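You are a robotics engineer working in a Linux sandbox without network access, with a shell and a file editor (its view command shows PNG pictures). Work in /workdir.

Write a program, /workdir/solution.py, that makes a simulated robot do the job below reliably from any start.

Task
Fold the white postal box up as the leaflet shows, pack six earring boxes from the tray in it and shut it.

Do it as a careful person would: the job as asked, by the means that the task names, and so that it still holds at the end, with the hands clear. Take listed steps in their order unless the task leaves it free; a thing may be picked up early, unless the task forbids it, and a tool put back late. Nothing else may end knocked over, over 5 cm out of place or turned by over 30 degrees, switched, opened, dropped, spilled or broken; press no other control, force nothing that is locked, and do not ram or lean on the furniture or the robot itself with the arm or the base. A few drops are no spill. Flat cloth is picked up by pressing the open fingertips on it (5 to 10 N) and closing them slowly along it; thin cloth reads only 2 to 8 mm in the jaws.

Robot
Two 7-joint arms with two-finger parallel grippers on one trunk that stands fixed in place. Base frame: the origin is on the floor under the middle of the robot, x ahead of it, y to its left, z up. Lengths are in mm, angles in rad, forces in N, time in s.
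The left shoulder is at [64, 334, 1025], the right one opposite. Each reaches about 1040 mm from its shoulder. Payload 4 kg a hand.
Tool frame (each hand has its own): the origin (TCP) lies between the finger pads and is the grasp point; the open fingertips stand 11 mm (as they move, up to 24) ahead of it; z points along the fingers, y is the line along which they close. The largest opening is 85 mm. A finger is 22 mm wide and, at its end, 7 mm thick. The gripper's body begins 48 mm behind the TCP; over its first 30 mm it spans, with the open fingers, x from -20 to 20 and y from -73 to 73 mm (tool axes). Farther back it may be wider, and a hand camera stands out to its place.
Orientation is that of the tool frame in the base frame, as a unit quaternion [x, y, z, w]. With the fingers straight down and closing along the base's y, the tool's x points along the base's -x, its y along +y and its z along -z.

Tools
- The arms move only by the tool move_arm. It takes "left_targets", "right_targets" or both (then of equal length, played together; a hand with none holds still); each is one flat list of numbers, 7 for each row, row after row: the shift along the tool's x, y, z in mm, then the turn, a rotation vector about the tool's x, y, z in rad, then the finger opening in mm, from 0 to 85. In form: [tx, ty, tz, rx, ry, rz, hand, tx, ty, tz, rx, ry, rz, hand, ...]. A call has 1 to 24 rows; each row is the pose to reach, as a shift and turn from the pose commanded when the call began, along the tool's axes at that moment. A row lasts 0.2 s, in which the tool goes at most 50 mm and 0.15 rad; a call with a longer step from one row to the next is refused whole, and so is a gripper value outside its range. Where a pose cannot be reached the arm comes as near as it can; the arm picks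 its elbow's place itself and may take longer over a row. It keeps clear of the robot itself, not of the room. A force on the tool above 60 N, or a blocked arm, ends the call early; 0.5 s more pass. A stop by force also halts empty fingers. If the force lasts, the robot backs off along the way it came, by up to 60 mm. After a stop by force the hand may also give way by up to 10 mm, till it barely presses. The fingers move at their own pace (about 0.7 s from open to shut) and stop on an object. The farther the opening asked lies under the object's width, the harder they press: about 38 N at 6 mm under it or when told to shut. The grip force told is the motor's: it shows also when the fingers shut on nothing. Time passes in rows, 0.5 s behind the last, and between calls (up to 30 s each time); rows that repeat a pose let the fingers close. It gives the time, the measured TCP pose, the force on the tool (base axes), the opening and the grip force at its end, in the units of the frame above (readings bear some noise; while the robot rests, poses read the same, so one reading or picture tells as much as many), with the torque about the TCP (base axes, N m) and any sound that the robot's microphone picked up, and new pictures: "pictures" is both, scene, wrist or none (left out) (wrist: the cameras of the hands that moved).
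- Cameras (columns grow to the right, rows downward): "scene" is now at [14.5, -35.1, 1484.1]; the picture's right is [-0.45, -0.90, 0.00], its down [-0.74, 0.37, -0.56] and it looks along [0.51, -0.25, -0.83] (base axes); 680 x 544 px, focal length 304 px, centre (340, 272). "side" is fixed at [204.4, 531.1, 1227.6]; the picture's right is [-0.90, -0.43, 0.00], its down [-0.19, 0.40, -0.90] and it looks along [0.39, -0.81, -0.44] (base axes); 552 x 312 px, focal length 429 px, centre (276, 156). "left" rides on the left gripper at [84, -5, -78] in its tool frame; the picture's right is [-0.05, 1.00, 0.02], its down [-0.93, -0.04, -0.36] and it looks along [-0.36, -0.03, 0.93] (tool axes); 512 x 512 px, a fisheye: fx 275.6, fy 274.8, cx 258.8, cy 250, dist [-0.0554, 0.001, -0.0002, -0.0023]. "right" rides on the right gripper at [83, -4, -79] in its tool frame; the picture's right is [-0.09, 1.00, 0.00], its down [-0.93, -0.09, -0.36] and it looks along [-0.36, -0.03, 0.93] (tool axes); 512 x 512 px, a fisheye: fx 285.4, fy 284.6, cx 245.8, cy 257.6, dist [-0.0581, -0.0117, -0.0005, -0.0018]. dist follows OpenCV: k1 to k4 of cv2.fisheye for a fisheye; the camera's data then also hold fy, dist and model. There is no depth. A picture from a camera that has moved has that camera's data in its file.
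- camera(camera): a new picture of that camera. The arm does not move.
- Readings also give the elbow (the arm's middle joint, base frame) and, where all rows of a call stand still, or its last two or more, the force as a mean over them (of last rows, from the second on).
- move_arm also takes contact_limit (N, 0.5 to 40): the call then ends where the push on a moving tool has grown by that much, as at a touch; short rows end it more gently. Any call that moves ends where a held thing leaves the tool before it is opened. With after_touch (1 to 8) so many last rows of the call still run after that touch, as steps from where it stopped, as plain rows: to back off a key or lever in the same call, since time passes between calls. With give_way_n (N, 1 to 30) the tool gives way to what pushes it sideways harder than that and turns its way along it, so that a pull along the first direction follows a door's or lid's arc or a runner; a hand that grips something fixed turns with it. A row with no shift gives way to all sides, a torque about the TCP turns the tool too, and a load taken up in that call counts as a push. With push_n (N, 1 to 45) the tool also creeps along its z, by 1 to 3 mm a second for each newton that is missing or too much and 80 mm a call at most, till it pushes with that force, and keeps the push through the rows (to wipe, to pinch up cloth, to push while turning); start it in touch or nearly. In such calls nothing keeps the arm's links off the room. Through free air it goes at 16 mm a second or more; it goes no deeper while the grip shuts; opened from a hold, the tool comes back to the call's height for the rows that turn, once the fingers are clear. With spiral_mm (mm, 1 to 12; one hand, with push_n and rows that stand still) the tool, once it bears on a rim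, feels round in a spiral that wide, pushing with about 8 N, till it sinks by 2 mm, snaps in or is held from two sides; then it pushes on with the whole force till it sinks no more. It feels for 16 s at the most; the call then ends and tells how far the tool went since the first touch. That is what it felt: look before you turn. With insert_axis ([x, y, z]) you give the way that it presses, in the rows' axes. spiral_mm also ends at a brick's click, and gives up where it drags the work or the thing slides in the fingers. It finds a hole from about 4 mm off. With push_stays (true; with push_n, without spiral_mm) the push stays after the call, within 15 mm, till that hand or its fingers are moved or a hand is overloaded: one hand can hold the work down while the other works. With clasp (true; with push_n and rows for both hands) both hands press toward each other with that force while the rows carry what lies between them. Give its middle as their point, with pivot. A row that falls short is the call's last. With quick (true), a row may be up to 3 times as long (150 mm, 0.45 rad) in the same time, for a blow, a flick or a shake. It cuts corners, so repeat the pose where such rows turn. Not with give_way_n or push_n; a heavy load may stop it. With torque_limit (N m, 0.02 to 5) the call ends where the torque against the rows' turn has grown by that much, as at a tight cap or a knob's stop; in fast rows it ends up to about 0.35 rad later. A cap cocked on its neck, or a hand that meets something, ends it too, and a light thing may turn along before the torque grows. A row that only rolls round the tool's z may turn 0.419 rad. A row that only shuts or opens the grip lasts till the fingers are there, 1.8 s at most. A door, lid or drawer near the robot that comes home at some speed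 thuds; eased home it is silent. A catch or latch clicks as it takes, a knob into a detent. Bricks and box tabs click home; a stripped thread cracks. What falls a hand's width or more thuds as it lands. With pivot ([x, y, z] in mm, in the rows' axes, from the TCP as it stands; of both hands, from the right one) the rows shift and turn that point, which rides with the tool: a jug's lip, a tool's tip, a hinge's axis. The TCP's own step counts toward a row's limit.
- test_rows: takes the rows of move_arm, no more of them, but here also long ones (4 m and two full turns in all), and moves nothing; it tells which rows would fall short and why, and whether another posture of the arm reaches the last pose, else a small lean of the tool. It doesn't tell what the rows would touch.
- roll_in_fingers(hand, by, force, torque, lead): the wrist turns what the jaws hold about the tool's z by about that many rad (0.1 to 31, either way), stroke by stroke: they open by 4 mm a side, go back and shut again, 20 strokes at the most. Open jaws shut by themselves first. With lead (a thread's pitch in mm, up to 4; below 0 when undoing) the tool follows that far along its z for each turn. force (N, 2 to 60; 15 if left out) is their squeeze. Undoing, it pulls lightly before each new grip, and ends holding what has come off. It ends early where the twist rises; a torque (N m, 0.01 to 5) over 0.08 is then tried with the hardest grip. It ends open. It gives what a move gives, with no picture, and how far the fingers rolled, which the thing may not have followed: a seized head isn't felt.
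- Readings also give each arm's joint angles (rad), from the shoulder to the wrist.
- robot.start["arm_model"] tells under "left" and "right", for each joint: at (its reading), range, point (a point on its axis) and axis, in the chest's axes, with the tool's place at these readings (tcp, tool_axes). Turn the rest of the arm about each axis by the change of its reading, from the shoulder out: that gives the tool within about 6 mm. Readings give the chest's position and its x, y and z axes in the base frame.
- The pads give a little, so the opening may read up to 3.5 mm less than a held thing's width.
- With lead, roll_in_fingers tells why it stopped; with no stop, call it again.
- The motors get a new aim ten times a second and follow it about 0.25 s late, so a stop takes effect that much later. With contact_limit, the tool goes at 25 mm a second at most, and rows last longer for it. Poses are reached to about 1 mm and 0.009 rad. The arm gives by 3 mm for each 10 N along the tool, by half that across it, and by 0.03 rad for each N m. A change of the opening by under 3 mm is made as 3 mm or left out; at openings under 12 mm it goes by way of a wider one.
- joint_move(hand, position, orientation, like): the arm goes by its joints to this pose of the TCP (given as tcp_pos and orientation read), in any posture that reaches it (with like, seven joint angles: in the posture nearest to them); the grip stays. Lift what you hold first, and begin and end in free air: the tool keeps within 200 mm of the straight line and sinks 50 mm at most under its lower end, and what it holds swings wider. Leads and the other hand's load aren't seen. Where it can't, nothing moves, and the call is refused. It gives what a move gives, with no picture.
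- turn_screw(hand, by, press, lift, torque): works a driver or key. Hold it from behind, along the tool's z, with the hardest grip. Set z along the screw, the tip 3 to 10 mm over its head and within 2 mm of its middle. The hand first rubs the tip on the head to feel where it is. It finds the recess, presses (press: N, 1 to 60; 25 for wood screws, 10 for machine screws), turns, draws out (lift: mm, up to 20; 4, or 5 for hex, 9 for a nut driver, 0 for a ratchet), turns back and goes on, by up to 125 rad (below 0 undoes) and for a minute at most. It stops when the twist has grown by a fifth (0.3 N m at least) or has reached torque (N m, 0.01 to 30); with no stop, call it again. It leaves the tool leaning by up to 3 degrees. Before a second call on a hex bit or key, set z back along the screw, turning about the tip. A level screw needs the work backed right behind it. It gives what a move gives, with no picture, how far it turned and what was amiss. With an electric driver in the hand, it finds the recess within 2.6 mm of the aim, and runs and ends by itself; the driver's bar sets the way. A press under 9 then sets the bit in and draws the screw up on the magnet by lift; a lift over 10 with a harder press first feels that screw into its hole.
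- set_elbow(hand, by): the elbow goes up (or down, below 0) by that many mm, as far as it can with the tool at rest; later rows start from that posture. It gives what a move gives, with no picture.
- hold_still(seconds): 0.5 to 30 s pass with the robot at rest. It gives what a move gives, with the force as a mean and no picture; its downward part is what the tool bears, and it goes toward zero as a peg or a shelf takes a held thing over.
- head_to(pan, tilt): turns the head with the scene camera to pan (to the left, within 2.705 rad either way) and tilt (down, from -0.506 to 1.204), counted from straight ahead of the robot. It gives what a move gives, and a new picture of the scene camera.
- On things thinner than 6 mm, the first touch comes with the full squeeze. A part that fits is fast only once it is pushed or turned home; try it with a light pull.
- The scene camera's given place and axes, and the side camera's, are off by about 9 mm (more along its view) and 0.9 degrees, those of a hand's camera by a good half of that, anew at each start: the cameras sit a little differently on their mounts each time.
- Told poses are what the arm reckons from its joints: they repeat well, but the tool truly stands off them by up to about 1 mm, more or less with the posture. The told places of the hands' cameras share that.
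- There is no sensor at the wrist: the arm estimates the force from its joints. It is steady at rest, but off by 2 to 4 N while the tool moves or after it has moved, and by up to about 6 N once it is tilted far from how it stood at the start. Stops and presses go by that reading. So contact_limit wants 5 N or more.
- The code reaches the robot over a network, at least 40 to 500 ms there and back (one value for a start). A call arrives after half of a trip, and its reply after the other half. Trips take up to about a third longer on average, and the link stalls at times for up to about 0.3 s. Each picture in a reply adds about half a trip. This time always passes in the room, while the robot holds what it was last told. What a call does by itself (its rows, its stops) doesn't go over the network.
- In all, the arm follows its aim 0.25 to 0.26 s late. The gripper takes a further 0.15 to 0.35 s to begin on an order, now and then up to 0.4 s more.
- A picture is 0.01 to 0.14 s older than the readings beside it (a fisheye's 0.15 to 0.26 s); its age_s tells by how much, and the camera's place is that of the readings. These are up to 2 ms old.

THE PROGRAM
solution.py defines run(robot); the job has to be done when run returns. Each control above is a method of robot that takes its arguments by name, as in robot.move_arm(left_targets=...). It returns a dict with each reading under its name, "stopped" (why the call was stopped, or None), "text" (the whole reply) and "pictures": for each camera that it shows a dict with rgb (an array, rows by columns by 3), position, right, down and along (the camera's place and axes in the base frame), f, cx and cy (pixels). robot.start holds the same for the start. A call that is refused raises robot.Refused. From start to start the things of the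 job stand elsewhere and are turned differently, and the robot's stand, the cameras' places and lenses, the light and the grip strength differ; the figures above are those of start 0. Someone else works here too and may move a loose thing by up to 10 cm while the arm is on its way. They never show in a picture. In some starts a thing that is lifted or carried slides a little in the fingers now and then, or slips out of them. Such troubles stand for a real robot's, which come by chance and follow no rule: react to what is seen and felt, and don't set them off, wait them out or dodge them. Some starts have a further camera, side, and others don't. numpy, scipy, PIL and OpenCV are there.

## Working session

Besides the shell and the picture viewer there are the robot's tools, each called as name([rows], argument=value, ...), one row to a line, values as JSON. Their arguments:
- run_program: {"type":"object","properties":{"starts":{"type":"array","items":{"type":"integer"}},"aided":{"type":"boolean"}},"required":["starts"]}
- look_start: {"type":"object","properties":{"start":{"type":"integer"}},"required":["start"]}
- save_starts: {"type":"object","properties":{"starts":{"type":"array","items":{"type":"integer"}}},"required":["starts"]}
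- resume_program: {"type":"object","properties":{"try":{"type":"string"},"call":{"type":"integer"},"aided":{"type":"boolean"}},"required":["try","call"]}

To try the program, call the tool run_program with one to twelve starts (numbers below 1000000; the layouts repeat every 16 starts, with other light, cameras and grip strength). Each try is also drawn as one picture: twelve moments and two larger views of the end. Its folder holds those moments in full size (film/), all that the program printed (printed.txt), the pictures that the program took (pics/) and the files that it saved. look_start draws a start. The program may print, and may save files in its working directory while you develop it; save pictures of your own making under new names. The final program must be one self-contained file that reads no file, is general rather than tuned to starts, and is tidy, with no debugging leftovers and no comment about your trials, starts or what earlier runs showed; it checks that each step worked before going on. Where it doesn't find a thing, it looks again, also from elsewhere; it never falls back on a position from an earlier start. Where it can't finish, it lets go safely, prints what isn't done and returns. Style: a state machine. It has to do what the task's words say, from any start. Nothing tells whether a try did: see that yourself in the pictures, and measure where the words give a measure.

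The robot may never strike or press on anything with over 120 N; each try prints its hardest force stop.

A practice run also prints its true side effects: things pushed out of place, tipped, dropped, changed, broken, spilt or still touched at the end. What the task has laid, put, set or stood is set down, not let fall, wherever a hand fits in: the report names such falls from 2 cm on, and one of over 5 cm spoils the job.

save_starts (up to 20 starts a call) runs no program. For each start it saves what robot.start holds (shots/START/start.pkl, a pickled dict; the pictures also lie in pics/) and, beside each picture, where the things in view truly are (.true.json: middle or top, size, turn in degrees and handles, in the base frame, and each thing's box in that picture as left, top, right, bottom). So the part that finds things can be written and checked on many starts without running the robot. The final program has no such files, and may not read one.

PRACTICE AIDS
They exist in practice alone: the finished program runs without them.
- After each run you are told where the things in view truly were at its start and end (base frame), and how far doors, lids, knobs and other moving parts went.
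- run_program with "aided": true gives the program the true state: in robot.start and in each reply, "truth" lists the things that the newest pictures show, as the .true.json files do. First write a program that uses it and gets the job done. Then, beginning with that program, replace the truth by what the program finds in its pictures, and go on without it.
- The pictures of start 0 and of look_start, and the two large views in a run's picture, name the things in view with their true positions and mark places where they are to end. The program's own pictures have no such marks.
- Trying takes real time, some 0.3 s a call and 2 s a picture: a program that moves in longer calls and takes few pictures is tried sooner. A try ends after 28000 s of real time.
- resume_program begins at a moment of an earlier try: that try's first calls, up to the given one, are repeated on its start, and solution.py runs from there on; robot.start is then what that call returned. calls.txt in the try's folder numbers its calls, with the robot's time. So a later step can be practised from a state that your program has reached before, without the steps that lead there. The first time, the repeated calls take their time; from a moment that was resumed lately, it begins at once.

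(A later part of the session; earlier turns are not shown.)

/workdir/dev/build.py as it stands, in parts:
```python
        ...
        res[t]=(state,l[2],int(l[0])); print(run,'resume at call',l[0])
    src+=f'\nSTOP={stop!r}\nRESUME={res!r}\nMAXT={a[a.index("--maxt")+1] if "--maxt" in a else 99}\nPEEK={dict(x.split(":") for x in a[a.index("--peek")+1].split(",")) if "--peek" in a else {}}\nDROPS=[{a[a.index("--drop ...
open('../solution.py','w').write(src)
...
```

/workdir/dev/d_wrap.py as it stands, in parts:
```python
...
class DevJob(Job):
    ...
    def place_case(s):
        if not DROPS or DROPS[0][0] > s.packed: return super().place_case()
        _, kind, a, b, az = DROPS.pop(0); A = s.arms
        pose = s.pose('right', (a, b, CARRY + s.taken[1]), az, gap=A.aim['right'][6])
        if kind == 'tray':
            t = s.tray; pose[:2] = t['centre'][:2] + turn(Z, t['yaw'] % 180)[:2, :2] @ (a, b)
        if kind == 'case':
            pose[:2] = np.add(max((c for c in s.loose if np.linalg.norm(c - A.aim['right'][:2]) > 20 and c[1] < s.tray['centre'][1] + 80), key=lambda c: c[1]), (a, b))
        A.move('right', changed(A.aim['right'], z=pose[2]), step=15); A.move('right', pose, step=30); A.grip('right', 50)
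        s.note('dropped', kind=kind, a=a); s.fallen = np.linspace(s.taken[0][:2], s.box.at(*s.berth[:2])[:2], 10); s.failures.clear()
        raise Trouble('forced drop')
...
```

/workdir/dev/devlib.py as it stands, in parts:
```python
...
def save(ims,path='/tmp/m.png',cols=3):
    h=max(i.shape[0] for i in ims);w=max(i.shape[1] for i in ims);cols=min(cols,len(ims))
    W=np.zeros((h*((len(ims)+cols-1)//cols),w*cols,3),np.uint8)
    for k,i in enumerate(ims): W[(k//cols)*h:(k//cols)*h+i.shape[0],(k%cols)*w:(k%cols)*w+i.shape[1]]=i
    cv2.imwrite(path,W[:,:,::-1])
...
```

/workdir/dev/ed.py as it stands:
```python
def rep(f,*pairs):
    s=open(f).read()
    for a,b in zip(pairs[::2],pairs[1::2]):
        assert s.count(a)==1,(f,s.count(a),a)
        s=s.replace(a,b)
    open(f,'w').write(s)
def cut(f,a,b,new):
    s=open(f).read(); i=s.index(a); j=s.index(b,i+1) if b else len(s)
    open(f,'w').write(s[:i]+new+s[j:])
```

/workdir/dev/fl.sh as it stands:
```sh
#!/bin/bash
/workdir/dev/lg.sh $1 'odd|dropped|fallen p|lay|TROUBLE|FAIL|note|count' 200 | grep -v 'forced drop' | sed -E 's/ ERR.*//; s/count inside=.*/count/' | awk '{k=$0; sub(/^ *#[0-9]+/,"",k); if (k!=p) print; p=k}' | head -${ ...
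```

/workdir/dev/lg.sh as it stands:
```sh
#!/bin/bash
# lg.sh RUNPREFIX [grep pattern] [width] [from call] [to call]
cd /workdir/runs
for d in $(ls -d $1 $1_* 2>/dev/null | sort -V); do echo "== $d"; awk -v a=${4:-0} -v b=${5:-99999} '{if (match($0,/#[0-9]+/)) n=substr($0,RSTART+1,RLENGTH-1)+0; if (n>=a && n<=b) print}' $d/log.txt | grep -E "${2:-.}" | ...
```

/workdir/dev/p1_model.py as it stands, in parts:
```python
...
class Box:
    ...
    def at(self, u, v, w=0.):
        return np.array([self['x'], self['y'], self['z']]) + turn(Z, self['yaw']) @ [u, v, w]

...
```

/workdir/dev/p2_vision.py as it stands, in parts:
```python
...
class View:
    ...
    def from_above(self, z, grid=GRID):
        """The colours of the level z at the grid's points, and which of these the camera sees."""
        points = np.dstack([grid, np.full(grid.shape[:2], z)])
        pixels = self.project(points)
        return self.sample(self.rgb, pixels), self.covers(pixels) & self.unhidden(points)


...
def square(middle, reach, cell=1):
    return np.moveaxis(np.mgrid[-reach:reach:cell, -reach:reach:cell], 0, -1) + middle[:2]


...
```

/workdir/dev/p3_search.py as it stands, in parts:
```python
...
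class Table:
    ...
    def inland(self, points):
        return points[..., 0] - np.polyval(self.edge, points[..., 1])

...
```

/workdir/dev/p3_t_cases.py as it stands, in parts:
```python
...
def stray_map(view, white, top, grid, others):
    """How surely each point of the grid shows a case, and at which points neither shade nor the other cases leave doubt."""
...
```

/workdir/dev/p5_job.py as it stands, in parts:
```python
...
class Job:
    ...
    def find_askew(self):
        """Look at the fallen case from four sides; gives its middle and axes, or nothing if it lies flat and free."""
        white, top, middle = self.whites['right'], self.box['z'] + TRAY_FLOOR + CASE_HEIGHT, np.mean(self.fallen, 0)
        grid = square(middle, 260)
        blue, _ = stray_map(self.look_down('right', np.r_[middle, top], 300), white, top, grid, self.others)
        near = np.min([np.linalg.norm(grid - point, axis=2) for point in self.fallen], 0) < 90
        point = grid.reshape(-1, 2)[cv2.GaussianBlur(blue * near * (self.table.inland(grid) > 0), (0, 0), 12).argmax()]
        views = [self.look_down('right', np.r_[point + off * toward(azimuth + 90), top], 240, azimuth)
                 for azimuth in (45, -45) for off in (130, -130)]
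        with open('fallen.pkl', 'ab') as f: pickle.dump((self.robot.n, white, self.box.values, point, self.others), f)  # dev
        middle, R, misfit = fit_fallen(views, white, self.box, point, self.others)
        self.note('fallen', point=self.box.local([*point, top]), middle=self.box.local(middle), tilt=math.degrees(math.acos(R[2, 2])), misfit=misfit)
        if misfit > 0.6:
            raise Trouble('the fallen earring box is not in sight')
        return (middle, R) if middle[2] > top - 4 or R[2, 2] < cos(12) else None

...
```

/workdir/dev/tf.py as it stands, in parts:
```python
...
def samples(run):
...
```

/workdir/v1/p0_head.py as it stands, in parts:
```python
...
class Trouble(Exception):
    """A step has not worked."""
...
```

```bash
cd /workdir/dev; cat tf.py; cat sv.py; ./lg.sh 086_start216 . 230 608 622; grep -n "^ *620\b" ../runs/086_start216/calls.txt | cut -c1-300; sed -n '280p' ../runs/086_start216/calls.txt | cut -c1-300
```

```text
"""tf.py RUN... [-p] : refit the fallen cases"""
import sys
sys.path=[p for p in sys.path if not p.endswith('/dev')]
exec(open('/workdir/dev/devlib.py').read())
def samples(run):
    V=views(run)
    with open(f'/workdir/runs/{run}/fallen.pkl','rb') as f:
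        while True:
            try: n,white,box,point,others=pickle.load(f)
            except EOFError: return
            D=[d for d in V if d['n']<=n][-5:]
            T=[t for d in D for t in d['truth'] if t['name']=='earring box']
            t=max(T,key=lambda t:min([np.linalg.norm(np.array(t['centre'])-[*o[:2],box['z']+11]) for o in others]+[12])-np.linalg.norm(t['centre'][:2]-point)/100)
            yield n,D,white,Box(**box),point,others,t
if __name__=='__main__':
  ims=[]
  for run in [a for a in sys.argv[1:] if a[0]!='-']:
    run,*only=run.split(':')
    for n,D,white,box,point,others,t in samples(run):
        if only and str(n) not in only: continue
        W=[d['view'] for d in D[1:]]
        t0=time.time(); m,R,f=fit_fallen(W,white,box,point,others)
        print(run,n,'true',box.local(t['centre']).round(),t['tilt'],'pt err',(point-t['centre'][:2]).round(),'err',(m-t['centre']).round(1),'tilt',round(math.degrees(math.acos(abs(R[2,2])))),'yaw err',round(wrap(bearing(min(R.T[:2],key=lambda a:abs(a[2])))-t['yaw'],45)),'misfit',round(f,2),f'{time.time()-t0:.0f}s')
        top=box['z']+20; g=square(point,72)
        for v in W:
            rgb,_=v.from_above(top,g); b,s=stray_map(v,white,top,g,others)
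            im=np.hstack([np.clip(rgb*1.5,0,255),np.dstack([b*255,b*255,np.where(s,b*255,120)])]).astype(np.uint8)
            im=cv2.resize(im,None,fx=1.25,fy=1.25)
            c=np.array([m+R@(np.array([19.5,19.5,8])*(i,j,k)) for i in(1,-1) for j in(1,-1) for k in(1,-1)])
            h=cv2.convexHull(((cast(c,v.eye,top)-g[0,0])[:,::-1]*1.25).astype(np.int32))
            cv2.polylines(im,[h+(180,0)],True,(255,0,0)); ims.append(im)
  save(ims,cols=4)
"""sv.py RUN n n n ... [RUN n ...] : draw the views at these call numbers (believed angles, pose fitted); -r raw; -s small"""
import sys
exec(open('/workdir/dev/devlib.py').read())
a=[x for x in sys.argv[1:] if not x.startswith('-')]
ims=[]; count=sum(x.isdigit() for x in a)
for x in a:
    if not x.isdigit():
        V=views(x)
        if not count: print(' '.join(f"{d['n']}{d['name'][0]}" for d in V))
        continue
    d=min(V,key=lambda d:abs(d['n']-int(x)))
    s=1.5 if count<3 and '-s' not in sys.argv else 1
    if '-r' in sys.argv:
        im=cv2.resize(d['view'].rgb.astype(np.uint8),None,fx=s,fy=s); im=im[::-1,::-1] if 'dist' in d['pic'] else im
    else:
        box=Box(**d['box'])
        b,sh=fit_box(box,[d['view']],dict(x=20,y=20,yaw=5))
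        print(d['n'],round(sh,2),[float(round(b[k]-box[k],1)) for k in('x','y','yaw')])
        im=draw(b,d['view'],s)
    if d['name']=='scene' and '-f' not in sys.argv:
        c=(d['view'].project(Box(**d['box']).at(70,0,60))*s).astype(int); r=int(110*s)
        im=cv2.resize(im[max(0,c[1]-r):c[1]+r,max(0,c[0]-r):c[0]+r],(int(512*s),)*2,interpolation=cv2.INTER_CUBIC)
    ims.append(im)
if ims: save(ims)
== 086_start216
#608 dropped kind=tray a=-115 ERR -1.6,0.4,1.1
#608 TROUBLE text=forced drop ERR -1.6,0.4,1.1
 at [('place_case', 1809)]
#608 STATE name=recover Q [0.6 0.2 0.9 1.8 -0.1 1.3 -0.7] [0.1 0.8 0.6 1.5 -0.5 0.9 1.4] ERR -1.6,0.4,1.1
#613 found share=0.76 ERR -1.6,0.4,1.1
#613 STATE name=fetch_fallen Q [0.6 0.2 0.9 1.8 -0.1 1.3 -0.7] [0.9 0.3 1.4 1.8 -0.3 1.3 -0.5] ERR -0,-0.4,1
 #619 odd [([-251, -275, 23], 36)]
 #620 limit right [0.3 -0.4 -0.1 2.5 -0 1 0.3]
 #620 note: ['right hand out of reach, approached as far as the arm can: row 10 (row 10: joint 4 at its end (1 is at the shoulder); short by 39 mm and 0.07 rad)']
 #621 limit right [0.3 -0.4 -0.1 2.5 -0 1 0.3]
 #621 note: ['right hand out of reach, approached as far as the arm can: row 1 (row 1: joint 4 at its end (1 is at the shoulder); short by 40 mm and 0.07 rad)']
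#621 TROUBLE text=a hand does not get to its place ERR -0,-0.4,1
 at [('fetch_fallen', 1620), ('find_askew', 1285), ('look_down', 973), ('over', 800), ('glide', 786)]
#621 STATE name=recover Q [0.6 0.2 0.9 1.8 -0.1 1.3 -0.7] [0.3 -0.4 -0.1 2.5 -0 1 0.3] ERR -0,-0.4,1
620:620 1272.7 s move_arm
280 625.5 s move_arm
```

```bash
cd /tmp; cat > /workdir/dev/tg.py <<'E'
import sys
sys.path=[p for p in sys.path if not p.endswith('/dev')]
__name__='x'
exec(open('/workdir/dev/tf.py').read())
ims=[]
for run in sys.argv[1:]:
    run,*only=run.split(':')
    for n,D,white,box,point,others,t in samples(run):
        if only and str(n) not in only: continue
        top=box['z']+20; g=square(box.at(0,0),110)
        for v in [d['view'] for d in D][:4]:
            rgb,_=v.from_above(top,g); b,s=stray_map(v,white,top,g,others)
            im=np.vstack([np.clip(rgb*1.3,0,255),np.dstack([b*255,b*255,np.where(s,b*255,120)])]).astype(np.uint8)
            ims.append(cv2.resize(im,None,fx=1.5,fy=1.5))
save(ims,cols=4)
E
python3 /workdir/dev/tg.py 086_start216:895; grep -n "def save" -A8 /workdir/dev/devlib.py
```

```text
16:def save(ims,path='/tmp/m.png',cols=3):
17-    h=max(i.shape[0] for i in ims);w=max(i.shape[1] for i in ims);cols=min(cols,len(ims))
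18-    W=np.zeros((h*((len(ims)+cols-1)//cols),w*cols,3),np.uint8)
19-    for k,i in enumerate(ims): W[(k//cols)*h:(k//cols)*h+i.shape[0],(k%cols)*w:(k%cols)*w+i.shape[1]]=i
20-    cv2.imwrite(path,W[:,:,::-1])
21-import glob
22-def views(run):
23-    out=[]
24-    with open(f'/workdir/runs/{run}/views.pkl','rb') as f:
```

View /tmp/m.png

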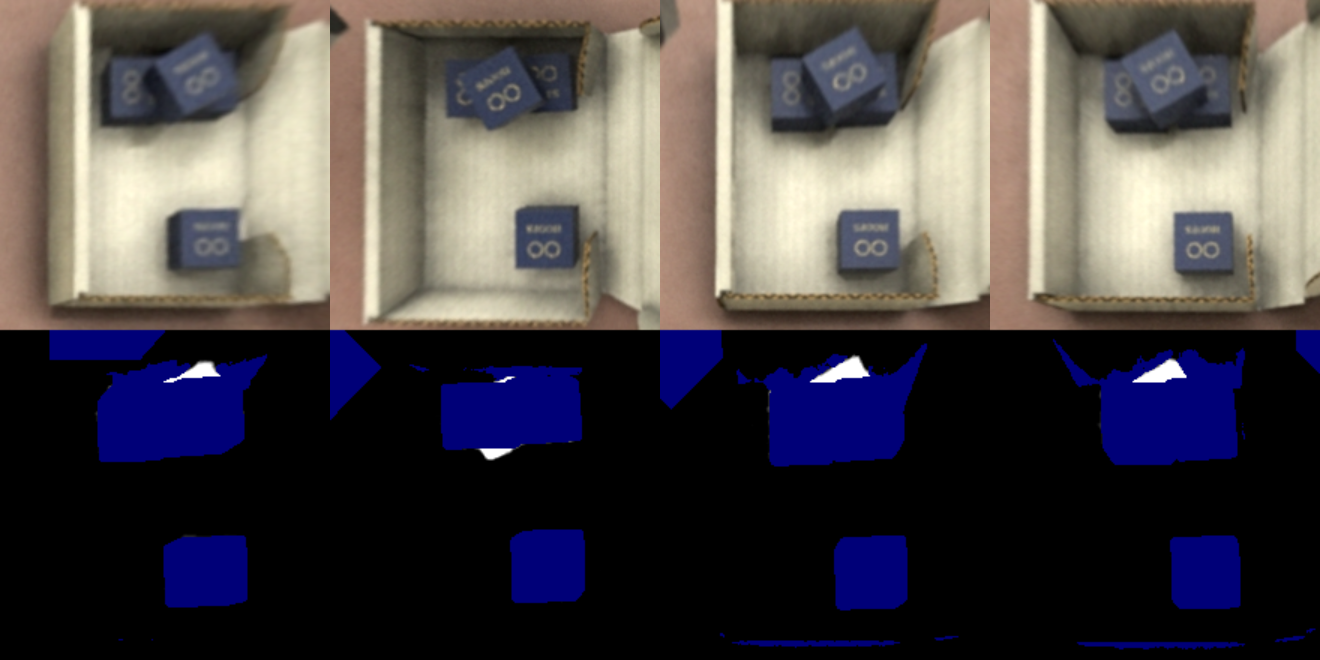

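```bash
cd /workdir/dev; python3 - <<'E'
import importlib.util
sp=importlib.util.spec_from_file_location('ed','/workdir/dev/ed.py'); ed=importlib.util.module_from_spec(sp); sp.loader.exec_module(ed)
ed.rep('p5_job.py','''        point = grid.reshape(-1, 2)[cv2.GaussianBlur(blue * near * (self.table.inland(grid) > 0), (0, 0), 12).argmax()]
''','''        likely = cv2.GaussianBlur(blue * np.where(near, 1, 0.1) * (self.table.inland(grid) > 0), (0, 0), 12)
        if likely.max() < 0.005:
            raise Trouble('the fallen earring box is not in sight')
        point = grid.reshape(-1, 2)[likely.argmax()]
''','''            raise Trouble('the fallen earring box is not in sight')
        return (middle, R)''','''            raise Trouble('it is not clear how the fallen earring box lies')
        return (middle, R)''','if misfit > 0.6:','if misfit > 0.5:')
ed.rep('d_wrap.py','s.box.at(*s.berth[:2])[:2], 10)','pose[:2], 10)')
E
./build.py --resume 075_start216 pick_case 0 --stop shut_lid --maxt 24 --drops "(0,'case',20,0,-20),(1,'tray',-115,10,-45),(1,'tray',60,-80,-45),(3,'box',10,50,-60),(4,'box',6,-50,-90),(5,'box',10,10,-45),(5,'box',50,30,-90),(5,'box',-45,-20,-110)"
```

```text
075_start216 resume at call 340
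```

resume_program(try="075_start216", call=340, aided=true)

```text
start 216: the program ran to its end; ended at 2014 s after 731 calls; force stops 0; side effects: none; picture: runs/087_start216/film.png
truly, at the start (base frame, mm): white postal box middle [513.0, -67.0, 735.0], turned -105.0 degrees; earring box middle [539.0, -295.0, 746.0], turned -64.0 degrees; white postal box inside top [515.0, -67.0, 737.0], turned -105.0 degrees; earring box middle [672.0, -381.0, 746.0], turned -88.0 degrees; earring box middle [608.0, -366.0, 746.0], turned 10.0 degrees; earring box middle [599.0, -297.0, 746.0], turned 29.0 degrees; earring box middle [692.0, -311.0, 746.0], turned -168.0 degrees; earring box middle [540.0, -363.0, 746.0], turned 76.0 degrees; white postal box inner wall middle [387.0, -34.0, 735.0], turned to 0.0 degrees (shut 90.0, open 0.0); white postal box wall top middle [407.0, -39.0, 735.0], turned to -0.0 degrees (shut 90.0, open 0.0); white postal box left front ear middle [456.0, 62.0, 735.0], turned to 0.0 degrees (shut 90.0, open 0.0); white postal box front wall middle [428.0, -45.0, 735.0], turned to -0.0 degrees (shut 90.0, open 0.0); white postal box left side middle [541.0, 40.0, 735.0], turned to 0.0 degrees (shut 90.0, open 0.0); white postal box right front ear middle [400.0, -151.0, 735.0], turned to 0.0 degrees (shut 90.0, open 0.0); tray middle [604.0, -342.0, 739.0], turned -100.0 degrees; white postal box right side middle [486.0, -174.0, 735.0], turned to 0.0 degrees (shut 90.0, open 0.0)
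truly, at the end (base frame, mm): white postal box middle [450.0, -58.0, 735.0], turned -1.0 degrees; earring box middle [497.0, -77.0, 745.0], turned 0.0 degrees; white postal box inside top [450.0, -56.0, 737.0], turned -1.0 degrees; earring box middle [398.0, -29.0, 745.0], turned 0.0 degrees; earring box middle [447.0, -26.0, 745.0], turned 89.0 degrees; earring box middle [397.0, -75.0, 745.0], turned 180.0 degrees; earring box middle [498.0, -30.0, 745.0], turned 90.0 degrees; earring box middle [447.0, -83.0, 745.0], turned 90.0 degrees; white postal box wall top middle [449.0, -124.0, 772.0], turned to 88.3 degrees (shut 90.0, open 0.0); white postal box left side middle [358.0, -57.0, 754.0], turned to 90.3 degrees (shut 90.0, open 0.0); white postal box left lid wing middle [366.0, 78.0, 816.0], turned to 95.7 degrees (shut 90.0, open 0.0); white postal box inner wall middle [449.0, -120.0, 754.0], turned to 90.6 degrees (shut 90.0, open 0.0); white postal box front wall middle [449.0, -127.0, 754.0], turned to 89.2 degrees (shut 90.0, open 0.0); white postal box left back ear middle [380.0, 4.0, 753.0], turned to 102.4 degrees (shut 90.0, open 0.0); white postal box lid middle [452.0, 85.0, 804.0], turned to 4.1 degrees (shut 90.0, open 0.0); white postal box lid flap middle [452.0, 129.0, 863.0], turned to 53.6 degrees (shut 90.0, open 0.0)
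truly, parts that move: white postal box inner wall turns from 90 (shut) to 0 (open) degrees: 0 at the start, 0 to 90.6 on the way, 90.6 at the end; white postal box wall top turns from 90 (shut) to 0 (open) degrees: -0 at the start, -0 to 88.4 on the way, 88.3 at the end; white postal box left front ear turns from 90 (shut) to 0 (open) degrees: 0 at the start, 0 to 89.5 on the way, 89.5 at the end; white postal box front wall turns from 90 (shut) to 0 (open) degrees: -0 at the start, -0 to 89.2 on the way, 89.2 at the end; white postal box left side turns from 90 (shut) to 0 (open) degrees: 0 at the start, 0 to 90.3 on the way, 90.3 at the end; white postal box right front ear turns from 90 (shut) to 0 (open) degrees: 0 at the start, 0 to 89.4 on the way, 89.4 at the end; white postal box right side turns from 90 (shut) to 0 (open) degrees: 0 at the start, 0 to 88.9 on the way, 88.8 at the end; white postal box lid flap turns from 90 (shut) to 0 (open) degrees: 53.6 at the start, 53.6 to 53.6 on the way, 53.6 at the end
place_case: forced drop
place_case: forced drop
place_case: forced drop
place_case: forced drop
place_case: forced drop
place_case: forced drop
place_case: forced drop
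place_case: forced drop
```

```bash
cd /workdir/dev; ./fl.sh 087_start216 130 | cut -c1-200
```

```text
== 087_start216
#344 count
#365 dropped kind=case a=20
 #376 odd [([-234, -176, 26], 32)]
#388 fallen point=[-231.5 -182.9 20 ] middle=[-233.9 -175.8 25.1] tilt=36.2 misfit=0.06
#394 lay tilt=-29.8 at=[450.6 -208.4]
#417 fallen point=[-148 -2 20] middle=[-148.7 -1.1 9.3] tilt=3.7 misfit=0.10
#420 count
 #437 odd [([26, 51, 54], 0)]
#449 count
#465 dropped kind=tray a=-115
#488 fallen point=[-392.9 -125.5 20 ] middle=[-394 -123.4 8.9] tilt=0.99 misfit=0.08
#491 count
#507 dropped kind=tray a=60
 #518 odd [([-238, -243, 18], 11)]
#530 fallen point=[-239 -243.5 20 ] middle=[-238.4 -243.2 18.1] tilt=26.8 misfit=0.07
#535 lay tilt=26.3 at=[370.6 -208.4]
#560 fallen point=[-150 80 20] middle=[-150.8 80.8 9 ] tilt=2.6 misfit=0.11
#563 count
 #580 odd [([28, -49, 54], 0)]
#591 count
 #608 odd [([-15, 50, 53], 0)]
#620 count
#635 dropped kind=box a=10
 #646 odd [([11, 52, 28], 0)]
#658 fallen point=[20.5 77.7 20 ] middle=[12.7 52.8 30.3] tilt=7.6 misfit=0.04
#664 lay tilt=6.5 at=[449.5 -208.5]
#686 fallen point=[-149 0 20] middle=[-148.3 0.6 8 ] tilt=0.11 misfit=0.12
#689 count
 #706 odd [([-16, -48, 53], 0)]
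#718 count
#742 dropped kind=box a=6
 #753 odd [([10, -53, 28], 0)]
#765 fallen point=[14.9 -25.4 20 ] middle=[11.4 -52.5 28.5] tilt=2.5 misfit=0.08
#770 lay tilt=-2.3 at=[449.2 -208.5]
#792 fallen point=[-149 -1 20] middle=[-148.3 -0.5 8.1] tilt=0.14 misfit=0.11
#795 count
 #812 odd [([-23, 2, 55], 0)]
#824 count
#848 dropped kind=box a=10
 #859 odd [([27, -6, 23], 90)]
#871 fallen point=[35.3 -0.4 20 ] middle=[25.9 -6 25.7] tilt=89.9 misfit=0.09
#876 lay tilt=89.9 at=[449.3 -208.5]
#898 fallen point=[-160 -1 20] middle=[-160.6 -0.3 9.1] tilt=2.9 misfit=0.11
#901 count
#916 dropped kind=box a=50
 #927 odd [([46, 18, 22], 35)]
#939 fallen point=[51.3 16.2 20 ] middle=[46 18.6 21.2] tilt=36.3 misfit=0.06
#945 lay tilt=36.2 at=[449 -208.5]
#967 fallen point=[-151 -2 20] middle=[-151.7 -1 9.4] tilt=4 misfit=0.11
#970 count
#986 dropped kind=box a=-45
 #997 odd [([-40, -23, 39], 40)]
#1009 fallen point=[-48.4 -23.5 20 ] middle=[-37.8 -22.4 38.3] tilt=36.9 misfit=0.04
#1015 lay tilt=-36.8 at=[449.2 -208.5]
#1038 fallen point=[-140 -1 20] middle=[-138.7 -0.5 8.7] tilt=1.77 misfit=0.10
#1041 count
 #1059 odd [([31, 1, 55], 0)]
#1071 count
```

```bash
cd /workdir/dev; ./build.py --drops "(2,'box',20,40,-60),(5,'box',14,6,-45)"; df -h /workdir | tail -1
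```

```text
/dev/vda        252G  7.4G   74G  10% /
```

run_program(starts=[317,400,401,402,403,404,405,406,407,408,409,410], aided=true)

```text
start 317: the program ran to its end; ended at 1446 s after 804 calls; force stops 0; side effects: none; picture: runs/088_start317/film.png
truly, at the start (base frame, mm): white postal box middle [483.0, -16.0, 747.0], turned -7.0 degrees; earring box middle [680.0, -316.0, 757.0], turned -23.0 degrees; white postal box inside top [483.0, -14.0, 748.0], turned -7.0 degrees; earring box middle [532.0, -260.0, 757.0], turned -170.0 degrees; earring box middle [638.0, -377.0, 757.0], turned 102.0 degrees; earring box middle [525.0, -316.0, 757.0], turned -83.0 degrees; earring box middle [619.0, -286.0, 757.0], turned 42.0 degrees; earring box middle [572.0, -352.0, 757.0], turned -32.0 degrees; white postal box left side middle [374.0, -2.0, 747.0], turned to 0.0 degrees (shut 90.0, open 0.0); white postal box left front ear middle [363.0, -90.0, 747.0], turned to 0.0 degrees (shut 90.0, open 0.0); white postal box left back ear middle [385.0, 84.0, 747.0], turned to 0.0 degrees (shut 90.0, open 0.0); tray middle [590.0, -321.0, 751.0], turned 61.0 degrees; white postal box front wall middle [472.0, -103.0, 747.0], turned to -0.0 degrees (shut 90.0, open 0.0); white postal box back wall middle [494.0, 71.0, 747.0], turned to -0.0 degrees (shut 90.0, open 0.0); white postal box wall top middle [469.0, -125.0, 747.0], turned to -0.0 degrees (shut 90.0, open 0.0); white postal box inner wall middle [466.0, -146.0, 747.0], turned to 0.0 degrees (shut 90.0, open 0.0)
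truly, at the end (base frame, mm): white postal box middle [475.0, -121.0, 747.0], turned 0.0 degrees; earring box middle [424.0, -92.0, 756.0], turned -90.0 degrees; white postal box inside top [475.0, -119.0, 748.0], turned 0.0 degrees; earring box middle [523.0, -93.0, 756.0], turned 90.0 degrees; earring box middle [473.0, -88.0, 756.0], turned 0.0 degrees; earring box middle [423.0, -137.0, 756.0], turned -180.0 degrees; earring box middle [523.0, -137.0, 756.0], turned 0.0 degrees; earring box middle [474.0, -145.0, 756.0], turned 90.0 degrees; white postal box lid middle [475.0, -114.0, 783.0], turned to 93.6 degrees (shut 90.0, open 0.0); white postal box wall top middle [475.0, -187.0, 784.0], turned to 87.6 degrees (shut 90.0, open 0.0); white postal box left lid wing middle [389.0, -116.0, 770.0], turned to 95.1 degrees (shut 90.0, open 0.0); white postal box lid flap middle [475.0, -178.0, 769.0], turned to 85.5 degrees (shut 90.0, open 0.0); white postal box back wall middle [475.0, -50.0, 766.0], turned to 86.8 degrees (shut 90.0, open 0.0); white postal box inner wall middle [475.0, -183.0, 766.0], turned to 91.3 degrees (shut 90.0, open 0.0); white postal box left side middle [384.0, -120.0, 766.0], turned to 90.1 degrees (shut 90.0, open 0.0); white postal box front wall middle [475.0, -190.0, 766.0], turned to 89.1 degrees (shut 90.0, open 0.0)
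truly, parts that move: white postal box left side turns from 90 (shut) to 0 (open) degrees: 0 at the start, 0 to 157.1 on the way, 90.1 at the end; white postal box left front ear turns from 90 (shut) to 0 (open) degrees: 0 at the start, -68.3 to 162.3 on the way, 89.5 at the end; white postal box left back ear turns from 90 (shut) to 0 (open) degrees: 0 at the start, -68.2 to 168.5 on the way, 95.3 at the end; white postal box front wall turns from 90 (shut) to 0 (open) degrees: -0 at the start, -0 to 91.6 on the way, 89.1 at the end; white postal box back wall turns from 90 (shut) to 0 (open) degrees: -0 at the start, -0.1 to 91.1 on the way, 86.8 at the end; white postal box wall top turns from 90 (shut) to 0 (open) degrees: -0 at the start, -0 to 98.6 on the way, 87.6 at the end; white postal box inner wall turns from 90 (shut) to 0 (open) degrees: 0 at the start, 0 to 108.5 on the way, 91.3 at the end; white postal box left lid wing turns from 90 (shut) to 0 (open) degrees: 0 at the start, 0 to 159.4 on the way, 95.1 at the end
place_case: forced drop
place_case: forced drop
place_case: the earring box has slipped out
fetch_fallen: it is not clear how the fallen earring box lies
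fetch_fallen: it is not clear how the fallen earring box lies
The box is folded, packed with six earring boxes and shut.

start 400: the program ran to its end; ended at 1659 s after 769 calls; force stops 0; side effects: none; picture: runs/088_start400/film.png
truly, at the start (base frame, mm): white postal box middle [481.0, -141.0, 745.0], turned -109.0 degrees; earring box middle [419.0, -414.0, 756.0], turned 16.0 degrees; white postal box inside top [483.0, -142.0, 747.0], turned -109.0 degrees; earring box middle [565.0, -411.0, 756.0], turned -109.0 degrees; earring box middle [429.0, -353.0, 756.0], turned -92.0 degrees; earring box middle [496.0, -415.0, 756.0], turned -169.0 degrees; earring box middle [501.0, -353.0, 756.0], turned 38.0 degrees; earring box middle [574.0, -339.0, 756.0], turned 87.0 degrees; white postal box left front ear middle [433.0, -8.0, 745.0], turned to 0.0 degrees (shut 90.0, open 0.0); white postal box inner wall middle [357.0, -99.0, 745.0], turned to 0.0 degrees (shut 90.0, open 0.0); white postal box wall top middle [378.0, -106.0, 745.0], turned to -0.0 degrees (shut 90.0, open 0.0); white postal box front wall middle [398.0, -113.0, 745.0], turned to -0.0 degrees (shut 90.0, open 0.0); white postal box left side middle [517.0, -37.0, 745.0], turned to 0.0 degrees (shut 90.0, open 0.0); white postal box right front ear middle [362.0, -216.0, 745.0], turned to 0.0 degrees (shut 90.0, open 0.0); white postal box left back ear middle [599.0, -65.0, 745.0], turned to 0.0 degrees (shut 90.0, open 0.0); white postal box right side middle [446.0, -245.0, 745.0], turned to 0.0 degrees (shut 90.0, open 0.0)
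truly, at the end (base frame, mm): white postal box middle [449.0, -114.0, 745.0], turned 0.0 degrees; earring box middle [397.0, -85.0, 755.0], turned -2.0 degrees; white postal box inside top [449.0, -112.0, 747.0], turned 0.0 degrees; earring box middle [499.0, -86.0, 755.0], turned -180.0 degrees; earring box middle [447.0, -138.0, 755.0], turned -180.0 degrees; earring box middle [398.0, -129.0, 755.0], turned -91.0 degrees; earring box middle [499.0, -132.0, 755.0], turned -90.0 degrees; earring box middle [448.0, -82.0, 755.0], turned 90.0 degrees; white postal box lid middle [449.0, -107.0, 782.0], turned to 92.8 degrees (shut 90.0, open 0.0); white postal box wall top middle [449.0, -180.0, 782.0], turned to 88.9 degrees (shut 90.0, open 0.0); white postal box lid flap middle [449.0, -172.0, 768.0], turned to 86.3 degrees (shut 90.0, open 0.0); white postal box back wall middle [449.0, -44.0, 764.0], turned to 86.9 degrees (shut 90.0, open 0.0); white postal box inner wall middle [449.0, -176.0, 764.0], turned to 90.0 degrees (shut 90.0, open 0.0); white postal box right lid wing middle [535.0, -109.0, 769.0], turned to 95.8 degrees (shut 90.0, open 0.0); white postal box left lid wing middle [364.0, -109.0, 769.0], turned to 96.6 degrees (shut 90.0, open 0.0); white postal box front wall middle [449.0, -183.0, 764.0], turned to 89.1 degrees (shut 90.0, open 0.0)
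truly, parts that move: white postal box left front ear turns from 90 (shut) to 0 (open) degrees: 0 at the start, -66.6 to 159.5 on the way, 89.4 at the end; white postal box inner wall turns from 90 (shut) to 0 (open) degrees: 0 at the start, 0 to 102.6 on the way, 90 at the end; white postal box wall top turns from 90 (shut) to 0 (open) degrees: -0 at the start, -0 to 98.7 on the way, 88.9 at the end; white postal box front wall turns from 90 (shut) to 0 (open) degrees: -0 at the start, -0 to 91.6 on the way, 89.1 at the end; white postal box left side turns from 90 (shut) to 0 (open) degrees: 0 at the start, 0 to 156.7 on the way, 89.8 at the end; white postal box right front ear turns from 90 (shut) to 0 (open) degrees: 0 at the start, -27.9 to 158.1 on the way, 89.4 at the end; white postal box left back ear turns from 90 (shut) to 0 (open) degrees: 0 at the start, -66.6 to 170.2 on the way, 101.3 at the end; white postal box right side turns from 90 (shut) to 0 (open) degrees: 0 at the start, 0 to 146.2 on the way, 88.8 at the end
place_case: forced drop
pick_case: the earring box is not between the fingers
place_case: forced drop
The box is folded, packed with six earring boxes and shut.

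start 401: the program ran to its end; ended at 1458 s after 747 calls; force stops 0; side effects: none; picture: runs/088_start401/film.png
truly, at the start (base frame, mm): white postal box middle [412.0, -138.0, 739.0], turned -90.0 degrees; earring box middle [409.0, -324.0, 749.0], turned -1.0 degrees; white postal box inside top [414.0, -138.0, 740.0], turned -90.0 degrees; earring box middle [477.0, -338.0, 749.0], turned 33.0 degrees; earring box middle [410.0, -404.0, 749.0], turned 84.0 degrees; earring box middle [473.0, -401.0, 749.0], turned -71.0 degrees; earring box middle [570.0, -402.0, 749.0], turned -66.0 degrees; earring box middle [556.0, -318.0, 749.0], turned 87.0 degrees; white postal box left side middle [412.0, -28.0, 739.0], turned to 0.0 degrees (shut 90.0, open 0.0); white postal box left front ear middle [323.0, -29.0, 739.0], turned to 0.0 degrees (shut 90.0, open 0.0); white postal box front wall middle [325.0, -139.0, 739.0], turned to -0.0 degrees (shut 90.0, open 0.0); white postal box left back ear middle [499.0, -28.0, 739.0], turned to 0.0 degrees (shut 90.0, open 0.0); white postal box wall top middle [303.0, -139.0, 739.0], turned to -0.0 degrees (shut 90.0, open 0.0); white postal box inner wall middle [281.0, -139.0, 739.0], turned to 0.0 degrees (shut 90.0, open 0.0); white postal box back wall middle [500.0, -138.0, 739.0], turned to -0.0 degrees (shut 90.0, open 0.0); white postal box left lid wing middle [585.0, -37.0, 739.0], turned to 0.0 degrees (shut 90.0, open 0.0)
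truly, at the end (base frame, mm): white postal box middle [451.0, -97.0, 739.0], turned -1.0 degrees; earring box middle [401.0, -69.0, 748.0], turned -2.0 degrees; white postal box inside top [451.0, -96.0, 740.0], turned -1.0 degrees; earring box middle [500.0, -69.0, 748.0], turned -91.0 degrees; earring box middle [450.0, -65.0, 748.0], turned -1.0 degrees; earring box middle [400.0, -113.0, 748.0], turned -1.0 degrees; earring box middle [500.0, -115.0, 748.0], turned -2.0 degrees; earring box middle [449.0, -122.0, 748.0], turned -1.0 degrees; white postal box lid middle [451.0, -90.0, 775.0], turned to 94.1 degrees (shut 90.0, open 0.0); white postal box wall top middle [449.0, -163.0, 776.0], turned to 87.1 degrees (shut 90.0, open 0.0); white postal box lid flap middle [450.0, -155.0, 760.0], turned to 85.0 degrees (shut 90.0, open 0.0); white postal box inner wall middle [450.0, -159.0, 758.0], turned to 91.7 degrees (shut 90.0, open 0.0); white postal box front wall middle [449.0, -167.0, 757.0], turned to 89.1 degrees (shut 90.0, open 0.0); white postal box right lid wing middle [537.0, -94.0, 761.0], turned to 94.3 degrees (shut 90.0, open 0.0); white postal box right front ear middle [519.0, -165.0, 757.0], turned to 89.4 degrees (shut 90.0, open 0.0); white postal box right side middle [543.0, -99.0, 757.0], turned to 89.0 degrees (shut 90.0, open 0.0)
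truly, parts that move: white postal box left side turns from 90 (shut) to 0 (open) degrees: 0 at the start, 0 to 158 on the way, 89.7 at the end; white postal box left front ear turns from 90 (shut) to 0 (open) degrees: 0 at the start, -71 to 162.8 on the way, 89.4 at the end; white postal box front wall turns from 90 (shut) to 0 (open) degrees: -0 at the start, -0 to 91.6 on the way, 89.1 at the end; white postal box left back ear turns from 90 (shut) to 0 (open) degrees: 0 at the start, -71 to 171.2 on the way, 98 at the end; white postal box wall top turns from 90 (shut) to 0 (open) degrees: -0 at the start, -0 to 98.8 on the way, 87.1 at the end; white postal box inner wall turns from 90 (shut) to 0 (open) degrees: 0 at the start, 0 to 109.8 on the way, 91.7 at the end; white postal box back wall turns from 90 (shut) to 0 (open) degrees: -0 at the start, -0.1 to 91 on the way, 86.6 at the end; white postal box left lid wing turns from 90 (shut) to 0 (open) degrees: 0 at the start, 0 to 160.5 on the way, 95.8 at the end
place_case: forced drop
pick_case: the earring box has moved
place_case: forced drop
The box is folded, packed with six earring boxes and shut.

start 402: the program ran to its end; ended at 1287 s after 665 calls; force stops 0; side effects: none; picture: runs/088_start402/film.png
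truly, at the start (base frame, mm): white postal box middle [430.0, -87.0, 735.0], turned -81.0 degrees; earring box middle [473.0, -246.0, 745.0], turned 84.0 degrees; white postal box inside top [432.0, -87.0, 736.0], turned -81.0 degrees; earring box middle [468.0, -315.0, 745.0], turned 70.0 degrees; earring box middle [388.0, -338.0, 745.0], turned -76.0 degrees; earring box middle [535.0, -316.0, 745.0], turned -29.0 degrees; earring box middle [538.0, -250.0, 745.0], turned -132.0 degrees; earring box middle [403.0, -260.0, 745.0], turned 129.0 degrees; white postal box left side middle [413.0, 22.0, 735.0], turned to 0.0 degrees (shut 90.0, open 0.0); white postal box left front ear middle [326.0, 7.0, 735.0], turned to -0.0 degrees (shut 90.0, open 0.0); white postal box front wall middle [344.0, -101.0, 735.0], turned to 0.0 degrees (shut 90.0, open 0.0); white postal box left back ear middle [499.0, 35.0, 734.0], turned to 0.0 degrees (shut 90.0, open 0.0); white postal box wall top middle [322.0, -105.0, 735.0], turned to -0.0 degrees (shut 90.0, open 0.0); white postal box inner wall middle [301.0, -108.0, 735.0], turned to -0.0 degrees (shut 90.0, open 0.0); white postal box back wall middle [517.0, -73.0, 734.0], turned to -0.0 degrees (shut 90.0, open 0.0); white postal box left lid wing middle [585.0, 40.0, 735.0], turned to 0.0 degrees (shut 90.0, open 0.0)
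truly, at the end (base frame, mm): white postal box middle [451.0, -49.0, 734.0], turned -1.0 degrees; earring box middle [401.0, -20.0, 744.0], turned 89.0 degrees; white postal box inside top [451.0, -48.0, 736.0], turned -1.0 degrees; earring box middle [502.0, -22.0, 744.0], turned 179.0 degrees; earring box middle [451.0, -20.0, 744.0], turned 29.0 degrees; earring box middle [400.0, -67.0, 744.0], turned 0.0 degrees; earring box middle [501.0, -69.0, 744.0], turned -91.0 degrees; earring box middle [450.0, -72.0, 744.0], turned -91.0 degrees; white postal box lid middle [452.0, -42.0, 770.0], turned to 94.5 degrees (shut 90.0, open 0.0); white postal box wall top middle [451.0, -116.0, 771.0], turned to 91.1 degrees (shut 90.0, open 0.0); white postal box back wall middle [452.0, 21.0, 753.0], turned to 86.6 degrees (shut 90.0, open 0.0); white postal box left lid wing middle [366.0, -43.0, 757.0], turned to 95.4 degrees (shut 90.0, open 0.0); white postal box lid flap middle [451.0, -107.0, 755.0], turned to 84.6 degrees (shut 90.0, open 0.0); white postal box inner wall middle [451.0, -112.0, 753.0], turned to 87.8 degrees (shut 90.0, open 0.0); white postal box left side middle [360.0, -48.0, 753.0], turned to 89.9 degrees (shut 90.0, open 0.0); white postal box left back ear middle [382.0, 16.0, 753.0], turned to 93.6 degrees (shut 90.0, open 0.0)
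truly, parts that move: white postal box left side turns from 90 (shut) to 0 (open) degrees: 0 at the start, 0 to 157.1 on the way, 89.9 at the end; white postal box left front ear turns from 90 (shut) to 0 (open) degrees: -0 at the start, -68.3 to 159.3 on the way, 89.5 at the end; white postal box front wall turns from 90 (shut) to 0 (open) degrees: 0 at the start, 0 to 91.5 on the way, 89.2 at the end; white postal box left back ear turns from 90 (shut) to 0 (open) degrees: 0 at the start, -68.3 to 170 on the way, 93.6 at the end; white postal box wall top turns from 90 (shut) to 0 (open) degrees: -0 at the start, -0 to 98.6 on the way, 91.1 at the end; white postal box inner wall turns from 90 (shut) to 0 (open) degrees: -0 at the start, -0 to 100.4 on the way, 87.8 at the end; white postal box back wall turns from 90 (shut) to 0 (open) degrees: -0 at the start, -0.1 to 91 on the way, 86.6 at the end; white postal box left lid wing turns from 90 (shut) to 0 (open) degrees: 0 at the start, 0 to 159.8 on the way, 95.4 at the end
place_case: forced drop
place_case: forced drop
The box is folded, packed with six earring boxes and shut.

start 403: the program ran to its end; ended at 1451 s after 707 calls; force stops 0; side effects: none; picture: runs/088_start403/film.png
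truly, at the start (base frame, mm): white postal box middle [513.0, 7.0, 738.0], turned 55.0 degrees; earring box middle [536.0, -227.0, 748.0], turned 33.0 degrees; white postal box inside top [512.0, 8.0, 739.0], turned 55.0 degrees; earring box middle [558.0, -303.0, 748.0], turned 161.0 degrees; earring box middle [475.0, -244.0, 748.0], turned 151.0 degrees; earring box middle [416.0, -245.0, 748.0], turned -91.0 degrees; earring box middle [418.0, -309.0, 748.0], turned 170.0 degrees; earring box middle [478.0, -329.0, 748.0], turned 105.0 degrees; white postal box back wall middle [441.0, 57.0, 738.0], turned to -0.0 degrees (shut 90.0, open 0.0); white postal box lid middle [373.0, 104.0, 738.0], turned to -0.0 degrees (shut 90.0, open 0.0); white postal box right back ear middle [504.0, 147.0, 738.0], turned to 0.0 degrees (shut 90.0, open 0.0); white postal box left back ear middle [379.0, -34.0, 738.0], turned to 0.0 degrees (shut 90.0, open 0.0); white postal box right side middle [576.0, 98.0, 738.0], turned to 0.0 degrees (shut 90.0, open 0.0); white postal box left side middle [451.0, -84.0, 738.0], turned to 0.0 degrees (shut 90.0, open 0.0); white postal box right lid wing middle [429.0, 188.0, 738.0], turned to 0.0 degrees (shut 90.0, open 0.0); white postal box left lid wing middle [314.0, 23.0, 738.0], turned to 0.0 degrees (shut 90.0, open 0.0)
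truly, at the end (base frame, mm): white postal box middle [449.0, -13.0, 738.0], turned -3.0 degrees; earring box middle [399.0, 18.0, 747.0], turned 87.0 degrees; white postal box inside top [449.0, -12.0, 739.0], turned -3.0 degrees; earring box middle [498.0, 14.0, 747.0], turned -4.0 degrees; earring box middle [446.0, 16.0, 747.0], turned -93.0 degrees; earring box middle [396.0, -26.0, 747.0], turned -93.0 degrees; earring box middle [495.0, -33.0, 747.0], turned 177.0 degrees; earring box middle [446.0, -42.0, 747.0], turned 179.0 degrees; white postal box lid middle [449.0, -6.0, 774.0], turned to 93.9 degrees (shut 90.0, open 0.0); white postal box wall top middle [445.0, -79.0, 775.0], turned to 89.2 degrees (shut 90.0, open 0.0); white postal box left lid wing middle [363.0, -4.0, 761.0], turned to 95.8 degrees (shut 90.0, open 0.0); white postal box lid flap middle [446.0, -71.0, 759.0], turned to 85.2 degrees (shut 90.0, open 0.0); white postal box left side middle [357.0, -9.0, 757.0], turned to 89.8 degrees (shut 90.0, open 0.0); white postal box inner wall middle [446.0, -75.0, 757.0], turned to 89.7 degrees (shut 90.0, open 0.0); white postal box left back ear middle [382.0, 54.0, 756.0], turned to 93.9 degrees (shut 90.0, open 0.0); white postal box back wall middle [452.0, 57.0, 757.0], turned to 86.6 degrees (shut 90.0, open 0.0)
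truly, parts that move: white postal box back wall turns from 90 (shut) to 0 (open) degrees: -0 at the start, -0.2 to 91.3 on the way, 86.6 at the end; white postal box lid turns from 90 (shut) to 0 (open) degrees: -0 at the start, -0 to 93.9 on the way, 93.9 at the end; white postal box right back ear turns from 90 (shut) to 0 (open) degrees: 0 at the start, -61.3 to 163 on the way, 96.5 at the end; white postal box left back ear turns from 90 (shut) to 0 (open) degrees: 0 at the start, -66.6 to 172 on the way, 93.9 at the end; white postal box right side turns from 90 (shut) to 0 (open) degrees: 0 at the start, 0 to 155.1 on the way, 90.8 at the end; white postal box left side turns from 90 (shut) to 0 (open) degrees: 0 at the start, 0 to 156.6 on the way, 89.8 at the end; white postal box right lid wing turns from 90 (shut) to 0 (open) degrees: 0 at the start, 0 to 161.7 on the way, 96.5 at the end; white postal box left lid wing turns from 90 (shut) to 0 (open) degrees: 0 at the start, 0 to 160.4 on the way, 95.8 at the end
place_case: forced drop
place_case: forced drop
The box is folded, packed with six earring boxes and shut.

start 404: the program ran to its end; ended at 1362 s after 740 calls; force stops 0; side effects: none; picture: runs/088_start404/film.png
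truly, at the start (base frame, mm): white postal box middle [459.0, -122.0, 732.0], turned 128.0 degrees; earring box middle [534.0, -319.0, 742.0], turned -163.0 degrees; white postal box inside top [458.0, -123.0, 733.0], turned 128.0 degrees; earring box middle [407.0, -383.0, 742.0], turned -134.0 degrees; earring box middle [482.0, -428.0, 742.0], turned 63.0 degrees; earring box middle [543.0, -392.0, 742.0], turned 170.0 degrees; earring box middle [420.0, -447.0, 742.0], turned 91.0 degrees; earring box middle [472.0, -351.0, 742.0], turned -38.0 degrees; white postal box right side middle [391.0, -36.0, 732.0], turned to 0.0 degrees (shut 90.0, open 0.0); white postal box right back ear middle [323.0, -90.0, 732.0], turned to 0.0 degrees (shut 90.0, open 0.0); tray middle [476.0, -389.0, 736.0], turned -71.0 degrees; white postal box right front ear middle [460.0, 19.0, 732.0], turned to 0.0 degrees (shut 90.0, open 0.0); white postal box back wall middle [391.0, -177.0, 732.0], turned to -0.0 degrees (shut 90.0, open 0.0); white postal box front wall middle [528.0, -68.0, 732.0], turned to -0.0 degrees (shut 90.0, open 0.0); white postal box right lid wing middle [262.0, -151.0, 732.0], turned to 0.0 degrees (shut 90.0, open 0.0); white postal box wall top middle [545.0, -54.0, 732.0], turned to -0.0 degrees (shut 90.0, open 0.0)
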